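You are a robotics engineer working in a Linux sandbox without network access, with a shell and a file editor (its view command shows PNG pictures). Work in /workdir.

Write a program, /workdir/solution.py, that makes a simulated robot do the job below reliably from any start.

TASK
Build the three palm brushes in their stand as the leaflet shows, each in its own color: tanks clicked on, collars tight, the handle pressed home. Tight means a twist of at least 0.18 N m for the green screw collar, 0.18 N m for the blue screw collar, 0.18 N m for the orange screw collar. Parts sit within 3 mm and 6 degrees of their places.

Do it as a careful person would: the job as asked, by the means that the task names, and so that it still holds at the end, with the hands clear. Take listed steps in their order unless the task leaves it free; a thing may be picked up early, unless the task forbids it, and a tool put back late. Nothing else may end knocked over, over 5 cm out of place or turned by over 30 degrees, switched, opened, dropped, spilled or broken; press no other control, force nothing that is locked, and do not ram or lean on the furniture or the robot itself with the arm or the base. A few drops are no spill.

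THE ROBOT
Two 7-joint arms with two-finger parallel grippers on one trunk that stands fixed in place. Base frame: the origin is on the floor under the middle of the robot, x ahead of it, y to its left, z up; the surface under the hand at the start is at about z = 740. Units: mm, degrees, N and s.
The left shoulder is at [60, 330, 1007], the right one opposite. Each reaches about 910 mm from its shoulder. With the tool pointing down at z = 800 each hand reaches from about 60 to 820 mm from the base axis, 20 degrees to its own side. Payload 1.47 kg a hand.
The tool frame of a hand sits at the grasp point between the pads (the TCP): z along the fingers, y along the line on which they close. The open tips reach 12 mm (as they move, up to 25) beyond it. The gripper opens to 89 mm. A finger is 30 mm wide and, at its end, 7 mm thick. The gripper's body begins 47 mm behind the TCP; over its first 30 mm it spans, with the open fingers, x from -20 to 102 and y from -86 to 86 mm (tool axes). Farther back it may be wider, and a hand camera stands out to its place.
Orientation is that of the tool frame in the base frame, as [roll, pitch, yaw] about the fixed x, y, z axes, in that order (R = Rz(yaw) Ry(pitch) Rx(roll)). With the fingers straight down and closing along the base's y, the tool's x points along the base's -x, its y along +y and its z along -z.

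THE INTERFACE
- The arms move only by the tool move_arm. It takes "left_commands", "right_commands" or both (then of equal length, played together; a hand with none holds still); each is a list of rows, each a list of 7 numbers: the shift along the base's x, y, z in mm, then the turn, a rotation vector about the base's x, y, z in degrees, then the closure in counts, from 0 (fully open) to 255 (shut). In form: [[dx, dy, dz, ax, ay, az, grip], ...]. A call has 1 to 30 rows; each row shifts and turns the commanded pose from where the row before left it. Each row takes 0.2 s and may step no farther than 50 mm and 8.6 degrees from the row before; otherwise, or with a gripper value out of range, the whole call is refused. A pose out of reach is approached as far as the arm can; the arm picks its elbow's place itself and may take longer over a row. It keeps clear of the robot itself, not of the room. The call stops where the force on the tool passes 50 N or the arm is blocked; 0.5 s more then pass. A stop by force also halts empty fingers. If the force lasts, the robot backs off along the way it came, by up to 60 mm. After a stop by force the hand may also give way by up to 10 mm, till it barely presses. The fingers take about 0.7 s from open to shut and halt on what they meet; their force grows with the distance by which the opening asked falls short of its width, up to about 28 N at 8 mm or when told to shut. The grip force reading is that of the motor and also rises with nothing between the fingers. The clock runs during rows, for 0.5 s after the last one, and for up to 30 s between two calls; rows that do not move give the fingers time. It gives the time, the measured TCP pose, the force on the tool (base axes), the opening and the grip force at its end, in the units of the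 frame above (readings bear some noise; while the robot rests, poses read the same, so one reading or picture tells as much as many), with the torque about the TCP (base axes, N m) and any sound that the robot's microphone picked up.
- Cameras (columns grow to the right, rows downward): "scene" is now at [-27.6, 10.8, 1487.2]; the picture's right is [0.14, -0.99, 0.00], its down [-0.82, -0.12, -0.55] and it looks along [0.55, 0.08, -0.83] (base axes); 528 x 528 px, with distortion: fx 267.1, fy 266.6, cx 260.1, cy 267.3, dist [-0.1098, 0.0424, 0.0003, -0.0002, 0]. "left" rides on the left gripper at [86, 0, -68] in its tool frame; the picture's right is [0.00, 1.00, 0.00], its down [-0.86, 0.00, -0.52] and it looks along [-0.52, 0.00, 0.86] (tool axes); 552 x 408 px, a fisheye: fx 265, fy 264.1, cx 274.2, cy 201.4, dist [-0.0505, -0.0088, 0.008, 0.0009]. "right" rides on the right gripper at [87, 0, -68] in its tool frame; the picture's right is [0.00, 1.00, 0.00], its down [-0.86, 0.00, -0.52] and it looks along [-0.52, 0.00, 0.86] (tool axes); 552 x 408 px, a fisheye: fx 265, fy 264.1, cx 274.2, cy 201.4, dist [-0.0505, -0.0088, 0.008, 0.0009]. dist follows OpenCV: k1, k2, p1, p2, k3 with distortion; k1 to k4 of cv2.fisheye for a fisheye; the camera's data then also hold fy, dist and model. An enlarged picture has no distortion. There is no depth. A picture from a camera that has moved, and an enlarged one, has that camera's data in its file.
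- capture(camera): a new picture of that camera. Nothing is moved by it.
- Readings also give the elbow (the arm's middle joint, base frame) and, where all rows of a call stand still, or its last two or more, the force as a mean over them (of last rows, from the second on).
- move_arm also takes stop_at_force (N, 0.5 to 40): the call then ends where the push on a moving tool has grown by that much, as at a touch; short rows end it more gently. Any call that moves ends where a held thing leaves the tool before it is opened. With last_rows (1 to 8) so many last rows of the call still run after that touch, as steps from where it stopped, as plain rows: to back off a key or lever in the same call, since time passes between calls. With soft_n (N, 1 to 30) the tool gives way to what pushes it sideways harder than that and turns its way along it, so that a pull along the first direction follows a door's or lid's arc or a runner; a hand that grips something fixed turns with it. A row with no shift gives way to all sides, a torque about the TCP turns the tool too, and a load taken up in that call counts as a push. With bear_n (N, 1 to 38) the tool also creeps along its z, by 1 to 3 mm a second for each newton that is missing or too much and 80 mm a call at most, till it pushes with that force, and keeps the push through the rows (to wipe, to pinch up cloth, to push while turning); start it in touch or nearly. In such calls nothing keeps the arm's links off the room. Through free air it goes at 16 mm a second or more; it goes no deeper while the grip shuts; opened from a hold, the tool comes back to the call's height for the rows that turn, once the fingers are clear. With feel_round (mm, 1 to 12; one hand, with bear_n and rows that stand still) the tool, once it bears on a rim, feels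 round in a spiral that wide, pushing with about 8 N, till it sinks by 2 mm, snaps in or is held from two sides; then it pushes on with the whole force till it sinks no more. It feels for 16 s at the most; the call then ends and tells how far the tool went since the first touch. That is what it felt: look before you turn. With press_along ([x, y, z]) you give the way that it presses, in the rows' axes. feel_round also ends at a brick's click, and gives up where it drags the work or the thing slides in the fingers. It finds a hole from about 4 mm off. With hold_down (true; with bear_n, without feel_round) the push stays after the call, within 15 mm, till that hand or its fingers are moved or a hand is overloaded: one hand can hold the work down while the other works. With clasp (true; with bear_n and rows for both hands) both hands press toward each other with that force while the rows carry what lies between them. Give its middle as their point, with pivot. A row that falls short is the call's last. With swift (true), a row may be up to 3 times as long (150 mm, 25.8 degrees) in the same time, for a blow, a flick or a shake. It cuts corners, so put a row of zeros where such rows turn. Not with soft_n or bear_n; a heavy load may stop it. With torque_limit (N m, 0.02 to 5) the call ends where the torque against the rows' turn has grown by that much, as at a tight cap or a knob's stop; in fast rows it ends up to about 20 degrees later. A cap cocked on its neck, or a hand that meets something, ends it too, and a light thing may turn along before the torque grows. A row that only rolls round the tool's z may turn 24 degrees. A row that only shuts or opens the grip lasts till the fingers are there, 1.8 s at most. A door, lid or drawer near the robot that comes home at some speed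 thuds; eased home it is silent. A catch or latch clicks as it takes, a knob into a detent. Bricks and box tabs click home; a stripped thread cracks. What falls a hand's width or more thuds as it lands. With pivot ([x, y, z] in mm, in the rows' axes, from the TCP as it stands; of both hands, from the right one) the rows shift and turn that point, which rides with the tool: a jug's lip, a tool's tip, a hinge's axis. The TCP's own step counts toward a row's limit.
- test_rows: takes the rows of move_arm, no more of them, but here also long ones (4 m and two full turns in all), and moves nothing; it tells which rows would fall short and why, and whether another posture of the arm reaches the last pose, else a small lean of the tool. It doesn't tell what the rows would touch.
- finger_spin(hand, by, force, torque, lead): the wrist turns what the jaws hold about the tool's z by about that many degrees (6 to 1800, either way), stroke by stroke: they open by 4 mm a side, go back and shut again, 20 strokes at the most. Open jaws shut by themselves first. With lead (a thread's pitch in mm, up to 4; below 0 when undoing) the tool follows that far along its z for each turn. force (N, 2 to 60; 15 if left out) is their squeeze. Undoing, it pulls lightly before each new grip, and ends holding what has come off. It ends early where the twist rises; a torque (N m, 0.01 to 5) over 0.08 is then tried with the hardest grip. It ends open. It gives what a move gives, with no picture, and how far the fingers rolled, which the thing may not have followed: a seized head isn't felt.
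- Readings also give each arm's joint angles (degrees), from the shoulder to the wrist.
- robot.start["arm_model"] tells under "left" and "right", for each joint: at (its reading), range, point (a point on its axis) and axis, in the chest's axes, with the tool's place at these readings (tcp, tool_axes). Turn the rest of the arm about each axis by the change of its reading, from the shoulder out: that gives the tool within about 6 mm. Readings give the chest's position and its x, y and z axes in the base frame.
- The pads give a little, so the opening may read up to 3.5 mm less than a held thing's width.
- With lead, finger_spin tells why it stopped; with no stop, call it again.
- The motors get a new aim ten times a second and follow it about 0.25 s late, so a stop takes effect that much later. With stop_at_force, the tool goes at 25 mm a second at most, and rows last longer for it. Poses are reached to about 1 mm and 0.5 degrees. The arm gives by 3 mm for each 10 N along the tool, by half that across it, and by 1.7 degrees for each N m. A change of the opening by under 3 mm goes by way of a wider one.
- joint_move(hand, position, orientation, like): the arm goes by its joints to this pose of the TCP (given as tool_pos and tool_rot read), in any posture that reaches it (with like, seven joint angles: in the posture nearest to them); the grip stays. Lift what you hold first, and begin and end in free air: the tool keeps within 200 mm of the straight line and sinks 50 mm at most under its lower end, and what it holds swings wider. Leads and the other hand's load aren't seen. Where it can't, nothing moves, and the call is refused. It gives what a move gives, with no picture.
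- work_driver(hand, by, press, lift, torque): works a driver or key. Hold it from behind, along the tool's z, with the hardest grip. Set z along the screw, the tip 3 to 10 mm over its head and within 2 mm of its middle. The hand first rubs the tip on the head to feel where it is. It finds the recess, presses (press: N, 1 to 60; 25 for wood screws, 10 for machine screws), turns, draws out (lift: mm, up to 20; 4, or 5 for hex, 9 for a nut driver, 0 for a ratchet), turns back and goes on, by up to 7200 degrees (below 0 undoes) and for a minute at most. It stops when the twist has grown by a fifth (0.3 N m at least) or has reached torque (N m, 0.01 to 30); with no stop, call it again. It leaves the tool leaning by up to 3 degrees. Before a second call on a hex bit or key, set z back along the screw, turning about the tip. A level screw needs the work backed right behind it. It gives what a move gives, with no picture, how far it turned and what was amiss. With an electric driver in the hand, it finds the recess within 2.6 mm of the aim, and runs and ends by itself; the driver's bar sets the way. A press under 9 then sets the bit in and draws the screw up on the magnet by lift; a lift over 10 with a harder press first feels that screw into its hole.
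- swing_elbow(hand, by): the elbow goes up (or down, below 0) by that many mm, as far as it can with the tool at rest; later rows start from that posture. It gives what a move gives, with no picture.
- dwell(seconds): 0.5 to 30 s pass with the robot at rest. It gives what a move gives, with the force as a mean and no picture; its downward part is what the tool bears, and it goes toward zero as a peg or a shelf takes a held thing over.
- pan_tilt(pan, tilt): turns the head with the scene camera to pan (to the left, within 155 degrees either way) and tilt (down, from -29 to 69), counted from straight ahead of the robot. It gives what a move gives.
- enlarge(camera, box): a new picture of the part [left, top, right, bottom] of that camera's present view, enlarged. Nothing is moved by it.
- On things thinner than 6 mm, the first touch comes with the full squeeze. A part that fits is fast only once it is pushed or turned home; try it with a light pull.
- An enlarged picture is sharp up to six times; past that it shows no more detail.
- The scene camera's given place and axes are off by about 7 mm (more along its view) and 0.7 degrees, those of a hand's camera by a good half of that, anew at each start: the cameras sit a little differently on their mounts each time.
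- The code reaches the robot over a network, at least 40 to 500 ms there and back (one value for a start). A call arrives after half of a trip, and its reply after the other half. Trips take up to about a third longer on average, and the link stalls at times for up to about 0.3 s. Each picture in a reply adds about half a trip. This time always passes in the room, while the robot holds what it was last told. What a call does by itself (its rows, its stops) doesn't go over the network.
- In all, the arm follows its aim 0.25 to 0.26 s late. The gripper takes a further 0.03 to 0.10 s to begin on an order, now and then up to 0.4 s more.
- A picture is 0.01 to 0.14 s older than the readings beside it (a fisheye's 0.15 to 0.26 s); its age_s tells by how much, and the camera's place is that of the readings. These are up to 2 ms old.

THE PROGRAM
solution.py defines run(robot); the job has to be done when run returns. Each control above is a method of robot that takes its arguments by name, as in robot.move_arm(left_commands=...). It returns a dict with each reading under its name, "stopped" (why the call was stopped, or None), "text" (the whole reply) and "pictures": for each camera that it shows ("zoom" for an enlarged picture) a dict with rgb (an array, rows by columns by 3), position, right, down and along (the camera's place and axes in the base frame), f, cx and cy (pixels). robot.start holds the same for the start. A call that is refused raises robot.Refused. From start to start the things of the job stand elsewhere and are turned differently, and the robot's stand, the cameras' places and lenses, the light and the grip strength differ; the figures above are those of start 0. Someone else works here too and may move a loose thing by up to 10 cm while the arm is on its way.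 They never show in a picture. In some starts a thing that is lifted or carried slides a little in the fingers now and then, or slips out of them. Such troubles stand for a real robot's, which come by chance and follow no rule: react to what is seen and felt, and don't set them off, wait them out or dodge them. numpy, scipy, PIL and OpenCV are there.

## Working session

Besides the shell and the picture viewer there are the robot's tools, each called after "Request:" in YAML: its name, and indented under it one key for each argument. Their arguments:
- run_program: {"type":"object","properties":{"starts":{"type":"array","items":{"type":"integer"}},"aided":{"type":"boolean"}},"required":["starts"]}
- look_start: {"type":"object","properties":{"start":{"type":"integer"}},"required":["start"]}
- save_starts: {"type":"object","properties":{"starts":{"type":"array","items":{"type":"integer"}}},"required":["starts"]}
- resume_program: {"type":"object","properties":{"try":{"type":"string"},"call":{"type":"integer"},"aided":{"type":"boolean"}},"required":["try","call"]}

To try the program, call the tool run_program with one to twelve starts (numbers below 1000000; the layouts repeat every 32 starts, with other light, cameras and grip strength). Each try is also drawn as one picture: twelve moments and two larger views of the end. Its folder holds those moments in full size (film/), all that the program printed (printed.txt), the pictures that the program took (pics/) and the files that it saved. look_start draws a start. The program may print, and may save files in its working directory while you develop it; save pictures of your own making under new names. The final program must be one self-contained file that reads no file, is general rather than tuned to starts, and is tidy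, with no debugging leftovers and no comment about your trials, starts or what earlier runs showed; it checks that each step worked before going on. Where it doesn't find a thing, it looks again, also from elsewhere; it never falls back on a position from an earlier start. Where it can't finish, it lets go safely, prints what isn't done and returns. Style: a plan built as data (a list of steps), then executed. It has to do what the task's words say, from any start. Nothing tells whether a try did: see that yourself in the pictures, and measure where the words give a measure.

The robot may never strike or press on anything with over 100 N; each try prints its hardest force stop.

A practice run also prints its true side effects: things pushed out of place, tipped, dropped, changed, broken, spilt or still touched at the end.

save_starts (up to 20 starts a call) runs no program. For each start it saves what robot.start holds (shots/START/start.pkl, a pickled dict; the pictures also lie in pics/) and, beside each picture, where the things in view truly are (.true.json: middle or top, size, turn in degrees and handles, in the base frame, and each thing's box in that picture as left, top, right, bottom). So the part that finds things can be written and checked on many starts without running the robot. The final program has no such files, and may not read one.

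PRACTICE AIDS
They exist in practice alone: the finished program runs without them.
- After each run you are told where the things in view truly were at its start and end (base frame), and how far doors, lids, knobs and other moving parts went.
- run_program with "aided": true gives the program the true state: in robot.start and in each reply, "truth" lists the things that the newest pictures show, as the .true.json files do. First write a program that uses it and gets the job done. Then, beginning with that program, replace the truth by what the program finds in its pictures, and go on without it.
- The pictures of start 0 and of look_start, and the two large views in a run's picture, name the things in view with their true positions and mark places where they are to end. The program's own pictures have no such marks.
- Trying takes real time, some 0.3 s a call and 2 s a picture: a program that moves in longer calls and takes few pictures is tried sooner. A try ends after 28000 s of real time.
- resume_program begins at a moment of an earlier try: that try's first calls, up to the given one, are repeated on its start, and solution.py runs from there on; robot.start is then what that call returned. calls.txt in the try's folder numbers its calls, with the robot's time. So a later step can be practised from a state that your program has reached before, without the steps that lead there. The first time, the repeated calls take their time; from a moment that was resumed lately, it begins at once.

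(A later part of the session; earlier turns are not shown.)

```bash
cd /workdir && ls -la src dev tools && wc -l src/*.py
```

```text
dev:
total 64
drwxr-xr-x  2 agent agent 4096 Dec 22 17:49 .
drwxr-xr-x 10 agent agent 4096 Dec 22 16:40 ..
-rw-r--r--  1 agent agent 4481 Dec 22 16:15 base0.py
-rw-r--r--  1 agent agent 2252 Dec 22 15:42 cal0.py
-rw-r--r--  1 agent agent 1088 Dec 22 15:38 cam0.py
-rw-r--r--  1 agent agent 3047 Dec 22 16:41 collect1.py
-rw-r--r--  1 agent agent 1311 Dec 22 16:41 hook.py
-rw-r--r--  1 agent agent 1156 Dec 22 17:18 lib.py
-rw-r--r--  1 agent agent 1068 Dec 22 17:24 old.py
-rw-r--r--  1 agent agent 2368 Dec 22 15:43 prof0.py
-rw-r--r--  1 agent agent  902 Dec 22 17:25 t.py
-rw-r--r--  1 agent agent 2795 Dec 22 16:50 tight1.py
-rw-r--r--  1 agent agent 1459 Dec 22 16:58 tight2.py
-rw-r--r--  1 agent agent 1783 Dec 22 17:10 tight3.py
-rw-r--r--  1 agent agent 1624 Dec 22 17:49 ts.py

src:
total 104
drwxr-xr-x  2 agent agent  4096 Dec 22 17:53 .
drwxr-xr-x 10 agent agent  4096 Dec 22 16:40 ..
-rw-r--r--  1 agent agent  1718 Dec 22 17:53 a_head.py
-rw-r--r--  1 agent agent  2502 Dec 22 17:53 b_geometry.py
-rw-r--r--  1 agent agent  6701 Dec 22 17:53 c1_shapes.py
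-rw-r--r--  1 agent agent  5514 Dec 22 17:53 c2_kit.py
-rw-r--r--  1 agent agent  8755 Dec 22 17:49 d1_camera.py
-rw-r--r--  1 agent agent  5382 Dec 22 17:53 d2_stand.py
-rw-r--r--  1 agent agent  9870 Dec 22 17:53 d3_fit.py
-rw-r--r--  1 agent agent  4025 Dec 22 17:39 d4_survey.py
-rw-r--r--  1 agent agent  3199 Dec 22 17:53 e_room.py
-rw-r--r--  1 agent agent 14188 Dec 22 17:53 f_arm.py
-rw-r--r--  1 agent agent  3308 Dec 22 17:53 g_bench.py
-rw-r--r--  1 agent agent  8682 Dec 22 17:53 h_plan.py

tools:
total 24
drwxr-xr-x  2 agent agent 4096 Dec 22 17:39 .
drwxr-xr-x 10 agent agent 4096 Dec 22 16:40 ..
-rwxr-xr-x  1 agent agent  242 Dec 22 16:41 build.sh
-rwxr-xr-x  1 agent agent  724 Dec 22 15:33 mont.py
-rw-r--r--  1 agent agent  316 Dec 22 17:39 sub.py
-rw-r--r--  1 agent agent  591 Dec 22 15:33 truth.py
   44 src/a_head.py
   98 src/b_geometry.py
  121 src/c1_shapes.py
  113 src/c2_kit.py
  191 src/d1_camera.py
  109 src/d2_stand.py
  197 src/d3_fit.py
   75 src/d4_survey.py
   86 src/e_room.py
  319 src/f_arm.py
   64 src/g_bench.py
  145 src/h_plan.py
 1562 total
```

```bash
cd /workdir && cat src/a_head.py src/b_geometry.py src/c1_shapes.py src/c2_kit.py
```

```text
"""Build three palm brushes in their stand and press the carrying handle home.

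The head camera surveys the table. Each hand calibrates its own camera on the stand's
color dots and then measures every part, on the table, in its fingers and in its place,
by fitting the part's outline to the picture. Parts that lean, lie or stand on their
head are first set upright. Units: mm, degrees, N, N m.
"""
import itertools
from collections import namedtuple
from functools import cached_property, lru_cache

import cv2
import numpy as np
from numpy.linalg import norm
from scipy.optimize import least_squares
from scipy.spatial.distance import cdist
from scipy.spatial.transform import Rotation

COLORS = ("green", "blue", "orange")

# Heights in the base frame.
TABLE_Z = 740.0
BOARD_Z = TABLE_Z + 12
PLATE_Z = BOARD_Z + 10

# The kit, in the stand's frame: origin under the middle seat, x away from the robot.
SEAT_PITCH = 86.0
DOT_AREA = 630.0
Surface = namedtuple("Surface", "centre half top")
PLATE = Surface((12, 0), (54, 130), PLATE_Z)
BOARD = Surface((-38, 0), (155, 385), BOARD_Z)
TABLE = Surface((160, 300), (400, 715), TABLE_Z)
LEAFLET_SIZE, LEAFLET_LEAN = (420.0, 297.0), 27.0
SOCKET_X, SOCKET_TOP = 48.0, PLATE_Z + 14
HANDLE_HOME = (-38.0, -344.0, BOARD_Z)
# Rings, sockets and holders: x, y, radius and top.
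POSTS = ([(0, y * SEAT_PITCH, 31, PLATE_Z + 10) for y in (-1, 0, 1)]
         + [(SOCKET_X, y, 10, SOCKET_TOP) for y in (-43, 43)]
         + [(-138, y, 10, BOARD_Z + (13 if y > 0 else 24)) for y in range(-120, 121, 48)]
         + [(HANDLE_HOME[0] + x, HANDLE_HOME[1], 9, BOARD_Z + 16) for x in (-43, 43)])


class Trouble(Exception):
    """Something did not work out; the step may be tried again."""
# ------------------------------------------------------------------ geometry

UP = np.array([0.0, 0.0, 1.0])


def vec(*values):
    return np.array(values, float)


def unit(v):
    return v / np.maximum(norm(v, axis=-1, keepdims=True), 1e-9)


def spin(rotvec):
    """Rotation matrix of a rotation vector in degrees."""
    return cv2.Rodrigues(np.radians(np.asarray(rotvec, float)))[0]


def rotvec(matrix):
    return Rotation.from_matrix(matrix).as_rotvec(degrees=True)


def angle(a, b):
    return float(np.degrees(np.arccos(np.clip(unit(a) @ unit(b), -1, 1))))


def swing(a, b):
    """The shortest rotation vector that takes direction a to direction b."""
    axis = np.cross(a, b)
    if norm(axis) < 1e-6:
        axis = np.cross(a, vec(0.6, 0.8, 0))
    return unit(axis) * angle(a, b)


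def heading(v):
    return float(np.degrees(np.arctan2(v[1], v[0])))


def level(degrees):
    """The level unit vector with this heading."""
    return vec(np.cos(np.radians(degrees)), np.sin(np.radians(degrees)), 0)


def wrap(degrees):
    return (degrees + 180) % 360 - 180


def downward(yaw, lean=0.0, toward=0.0):
    """Tool axes: fingers down, camera at heading yaw, then the fingers leaned toward a heading."""
    return spin(level(toward - 90) * lean) @ spin(UP * yaw) @ np.diag([1.0, -1.0, -1.0])


def lean_and_yaw(axes):
    """Split tool axes into a level rotation vector and the yaw that precedes it."""
    lean = swing(-UP, axes[:, 2])
    return lean, heading(spin(-lean) @ axes[:, 0])


class Frame:
    """An origin p and axes R (as columns)."""

    def __init__(self, p, R=None):
        self.p = np.array(p, float)
        self.R = np.eye(3) if R is None else np.array(R, float)

    @classmethod
    def along(cls, p, axis):
        return cls(p, spin(swing(UP, axis)))

    @property
    def axis(self):
        return self.R[:, 2]

    @property
    def yaw(self):
        return heading(self.R[:, 0])

    def out(self, points):
        return np.asarray(points, float) @ self.R.T + self.p

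    def into(self, points):
        return (np.asarray(points, float) - self.p) @ self.R

    def shifted(self, by):
        return Frame(self.p + by, self.R)

    def turned(self, by, about):
        turn = spin(by)
        return Frame(about + turn @ (self.p - about), turn @ self.R)

    def inverse(self):
        return Frame(-self.p @ self.R, self.R.T)

    def __matmul__(self, other):
        return Frame(self.out(other.p), self.R @ other.R)


BASE = Frame(np.zeros(3))
# ------------------------------------------------------------------ shapes

Sight = namedtuple("Sight", "points tangents outward weights outer rimmed body bare")


class Lathe:
    """A closed profile of (radius, height), swept round the z axis or round a rectangle."""

    SIDES, GRID = 48, 5

    def __init__(self, profile, x=0.0, stretch=(0.0, 0.0), drawn=True, painted=True):
        self.profile, self.at, self.stretch = vec(*profile), vec(x, 0, 0), vec(*stretch)
        self.drawn, self.painted = drawn, painted and drawn
        turns = (np.arange(self.SIDES) + 0.5) * 2 * np.pi / self.SIDES
        around = np.c_[np.cos(turns), np.sin(turns)]
        self.rings = self.at + [np.c_[r * around + (r > 0) * np.sign(around) * stretch, np.full(self.SIDES, h)]
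                                for r, h in profile]
        fine = np.zeros((self.profile.max(axis=0)[::-1] * self.GRID + 4).astype(int), np.uint8)
        corners = np.round((self.profile * self.GRID + [0, 1]) * 16).astype(np.int32)
        self.section = cv2.fillPoly(fine, [corners], 1, shift=4) > 0
        self.filled = np.maximum.accumulate(self.section[:, ::-1], axis=1)[:, ::-1]

    def contains(self, points, filled=False):
        flat = np.maximum(np.abs(points[..., :2] - self.at[:2]) - self.stretch, 0)
        rows, columns = self.section.shape
        r = np.minimum(np.hypot(flat[..., 0], flat[..., 1]) * self.GRID + 0.5, columns - 1)
        h = np.clip(points[..., 2] * self.GRID + 1.5, 0, rows - 1)
        return (self.filled if filled else self.section)[h.astype(int), r.astype(int)]

    def blocks(self, frame, margin):
        """Obstacles that enclose the piece: one for its widest stretch and one for the rest."""
        r, h = self.profile.T
        wide = r > r.max() - 2.8
        for radius, heights in ((r.max(), h[wide]), (r[~wide].max(), h)):
            half = [*self.stretch + radius] if self.stretch.any() else [radius]
            middle = self.at + UP * (heights.min() + heights.max()) / 2
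            yield Block(frame @ Frame(middle), vec(*half, np.ptp(heights) / 2) + margin)

    @cached_property
    def faces(self):
        """The four corners and the normal of each face."""
        a, d = self.rings, np.roll(self.rings, -1, axis=0)
        b, c = np.roll(a, -1, axis=1), np.roll(d, -1, axis=1)
        return a, b, c, d, unit(np.cross(c - a, d - b))

    def edges(self, spacing):
        """Points along the edges, each with the edge's direction and both faces' normals."""
        a, b, _, d, normals = self.faces
        found = []
        for start, end, other in ((a, b, np.roll(normals, 1, axis=0)), (d, a, np.roll(normals, 1, axis=1))):
            for p, q, m, n in zip(*(v.reshape(-1, 3) for v in (start, end, other, normals))):
                length = norm(q - p)
                if length > 0.1 and m.any() and n.any() and m @ n < 0.9999:
                    count = int(np.ceil(length / spacing))
                    found += [[*(p + (q - p) * (i + 0.5) / count), *(q - p) / length, *m, *n,
                               length / count, self.painted] for i in range(count)]
        return np.array(found)

    def surface(self, spacing):
        """Points spread evenly over the faces, each with its normal."""
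        a, b, c, d, normals = (v.reshape(-1, 3) for v in self.faces)
        areas = np.cumsum(norm(np.cross(c - a, d - b), axis=1) / 2)
        face = np.searchsorted(areas, np.arange(0.5, areas[-1], spacing ** 2))
        share = 0.15 + 0.7 * (np.arange(len(face))[:, None] * 0.618 % 1)
        points = ((a + b)[face] * share + (c + d)[face] * (1 - share)) / 2
        return np.c_[points, normals[face], np.full(len(face), self.painted)]


class Shape:
    """A rigid body made of lathes, and the edges that a camera sees of it."""

    def __init__(self, *pieces):
        self.pieces = pieces
        self.corners = np.vstack([piece.rings[:, ::2].reshape(-1, 3) for piece in pieces])
        self.height = self.corners[:, 2].max()
        self.radius = norm(self.corners[:, :2], axis=1).max()
        self.middle = UP * self.height / 2
        self.bound = norm(self.corners - self.middle, axis=1).max()
        self.round = not any(piece.at.any() or piece.stretch.any() for piece in pieces)
        self.spacing = min(3.0, self.bound / 10)
        self.sights = {}

    @cached_property
    def edges(self):
        return np.vstack([piece.edges(self.spacing) for piece in self.pieces if piece.drawn])

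    @cached_property
    def surface(self):
        return np.vstack([piece.surface(2.5 * self.spacing) for piece in self.pieces])

    def blocked(self, points, eye, through=False):
        """Whether the shape lies between each point and the eye, or anywhere on that line."""
        steps = np.arange(-2 * self.bound * through, 2 * self.bound, self.spacing / 3)
        probes = points[:, None] + unit(eye - points)[:, None] * steps[:, None]
        return np.any([piece.contains(probes, through).any(axis=1) for piece in self.pieces
                       if piece.drawn or not through], axis=0)

    def sight(self, eye):
        """The edges and the surface that show from a point in the shape's frame."""
        key = (*np.round(unit(eye - self.middle) * 30), round(25 * self.bound / norm(eye - self.middle)))
        if key not in self.sights:
            self.sights[key] = self.trace(eye)
        return self.sights[key]

    def trace(self, eye):
        points, tangents, m, n, lengths, painted = np.split(self.edges, [3, 6, 9, 12, 13], axis=1)
        facing = np.sum([np.sum((eye - points) * normal, axis=1) > 0 for normal in (m, n)], axis=0)
        contour = (facing == 1) & (np.sum(np.cross(n, m) * tangents, axis=1) > 0)
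        bend = 1 - np.sum(m * n, axis=1)
        seen = np.flatnonzero(contour | (facing == 2) & (bend > 0.1))
        seen = seen[~self.blocked(points[seen] + 0.35 * unit(m + n)[seen], eye)]
        points, tangents = points[seen], tangents[seen]
        outward = unit(np.cross(tangents, eye - points))
        outward *= np.where(np.sum(outward * (m + n)[seen], axis=1, keepdims=True) < 0, -1, 1)
        outer = contour[seen]
        outer[contour[seen]] = ~self.blocked((points + 0.6 * outward)[outer], eye, through=True)
        weights = lengths[seen, 0] * np.select([outer, contour[seen]], [1, 0.6], 0.3 * np.minimum(bend[seen], 1))
        skin = self.surface[np.sum(unit(eye - self.surface[:, :3]) * self.surface[:, 3:6], axis=1) > 0.15]
        skin = skin[~self.blocked(skin[:, :3] + 0.4 * skin[:, 3:6], eye)]
        return Sight(points, tangents, outward, weights / weights.sum(), outer, outer & (painted[seen, 0] > 0),
                     skin[skin[:, 6] > 0, :3], skin[skin[:, 6] == 0, :3])
# ------------------------------------------------------------------ the kit

SHAPES = {
    "head": Shape(
        Lathe([(0, 0), (24, 0), (24, 16), (0, 16)], drawn=False),
        Lathe([(4.6, 16), (26, 16), (27, 17), (27, 29), (26, 30), (19.5, 30), (19.5, 35), (18.5, 36),
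               (14, 36), (14, 30), (5.6, 30), (4.6, 29)])),
    "valve": Shape(Lathe([(0, 0), (3, 0), (4, 1), (4, 10), (7, 10), (7, 20.5), (5.5, 22), (0, 22)])),
    "tank": Shape(Lathe([(21, 0), (22.5, 0), (23.5, 1), (23.5, 37), (22.5, 38), (18.6, 38), (18.6, 47), (17.5, 48),
                         (13, 48), (13, 38), (5.4, 38), (4.6, 37.2), (4.6, 30), (20, 30), (20, 1)])),
    "plunger": Shape(Lathe([(0, 0), (3, 0), (4, 1), (4, 24), (9, 24), (9, 38.5), (7.5, 40), (0, 40)])),
    "button": Shape(Lathe([(10.5, 0), (17.9, 0), (17.9, 3), (12.9, 3), (12.9, 13), (10.9, 16), (3, 18), (0, 18),
                           (0, 12), (10.5, 12)])),
    "collar": Shape(Lathe([(20, 0), (25.3, 0), (25.3, 13.5), (23, 16), (13.8, 16), (13.8, 13), (20, 13)])),
    "handle": Shape(
        Lathe([(0, 110), (0.5, 110), (2.3, 110.7), (3, 112.5), (3, 127.5), (2.3, 129.3), (0.5, 130), (0, 130)],
              stretch=(52, 5)),
        *(Lathe([(0, 0), (3, 0), (4, 1), (4, 111), (0, 111)], x=x, painted=False) for x in (-43, 43))),
}

Band = namedtuple("Band", "low high width")
# bands: where the pads may grip. seat: height of its bottom when it is put in. mouth: that height
# when it is about to enter. free: from how far up it then stands free. drop: how far it may
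# slide in by itself. push: how far past its seat the hand aims, to press it there.
Fitting = namedtuple("Fitting", "bands seat mouth free drop push")
FITTINGS = {
    "head": Fitting([Band(17, 29, 54)], PLATE_Z, PLATE_Z + 10, 12, 0, 1.2),
    "valve": Fitting([Band(10, 20.5, 14)], PLATE_Z + 20, PLATE_Z + 30, 16, 3.5, 0),
    "tank": Fitting([Band(1, 37, 47)], PLATE_Z + 30, PLATE_Z + 36, 4, 0, 4),
    "plunger": Fitting([Band(24, 38.5, 18)], PLATE_Z + 44, PLATE_Z + 68, 34, 6, 0),
    "button": Fitting([Band(3, 13, 26), Band(0, 3, 36)], PLATE_Z + 78, PLATE_Z + 84, 0, 0, 0.8),
    "collar": Fitting([Band(0, 13.5, 50.6)], PLATE_Z + 80, PLATE_Z + 85, 1, 0, 1.2),
    "handle": Fitting([Band(112, 128, 16)], PLATE_Z, SOCKET_TOP, 100, 0, 4),
}


class Part:
    """A part of the kit. Its frame stands under its middle, z pointing up as it is built in."""

    def __init__(self, kind, color, frame, score=0.0, shows_from=None):
        self.kind, self.color, self.frame, self.score = kind, color, frame, score
        self.shows_from = shows_from    # set where it is among other parts: the height from which it shows
        self.shape, self.fitting = SHAPES[kind], FITTINGS[kind]
        self.paint = f"pale {color}" if kind == "tank" else color

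    def __str__(self):
        return f"{self.color} {self.kind}"

    def at(self, frame):
        return Part(self.kind, self.color, frame, self.score, self.shows_from)

    def shifted(self, by):
        return self.at(self.frame.shifted(by))

    def showing_from(self, height):
        return Part(self.kind, self.color, self.frame, self.score, height)

    def facing(self, y):
        """The same part, its frame turned about its axis so that y points about this way."""
        if not self.shape.round:
            y = self.frame.R[:, 1] * np.sign(self.frame.R[:, 1] @ y)
        x = unit(np.cross(y, self.frame.axis))
        return self.at(Frame(self.frame.p, np.array([x, np.cross(self.frame.axis, x), self.frame.axis]).T))

    @cached_property
    def centre(self):
        return self.frame.out(self.shape.middle)

    @cached_property
    def corners(self):
        return self.frame.out(self.shape.corners)

    @property
    def bottom(self):
        return self.corners[:, 2].min()

    @property
    def tilt(self):
        return angle(self.frame.axis, UP)

    @property
    def lies_flat(self):
        """Whether it would stay like this on level ground."""
        slender = self.shape.height > 2 * self.shape.radius
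        return abs(self.tilt - 90) > 86 or slender and abs(self.tilt - 90) < 15

    def overlaps(self, other):
        if not (self.shape.round and other.shape.round):
            return False
        return norm(self.centre - other.centre) < 0.65 * (self.shape.radius + other.shape.radius) + 4

    def hulls(self):
        return [self.frame.out(piece.rings.reshape(-1, 3)) for piece in self.shape.pieces]

    def blocks(self, margin=0.0):
        return [block for piece in self.shape.pieces for block in piece.blocks(self.frame, margin)]

    def balls(self):
        points = np.vstack([self.corners[::5], self.frame.out(self.shape.surface[::5, :3])])
        return np.c_[points, np.ones(len(points))]

    def sight(self, eye):
        """What a camera at this point sees of the part, in the base frame."""
        frame = self.frame
        if self.shape.round:
            frame = Frame(frame.p, frame.R @ spin(UP * heading(frame.into(eye))))
        sight = self.shape.sight(frame.into(eye))
        if self.shows_from is not None:
            sight = sight._replace(weights=sight.weights * (sight.points[:, 2] >= self.shows_from),
                                   body=sight.body[sight.body[:, 2] >= self.shows_from])
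        return sight._replace(points=frame.out(sight.points), tangents=sight.tangents @ frame.R.T,
                              outward=sight.outward @ frame.R.T, body=frame.out(sight.body),
                              bare=frame.out(sight.bare))
```

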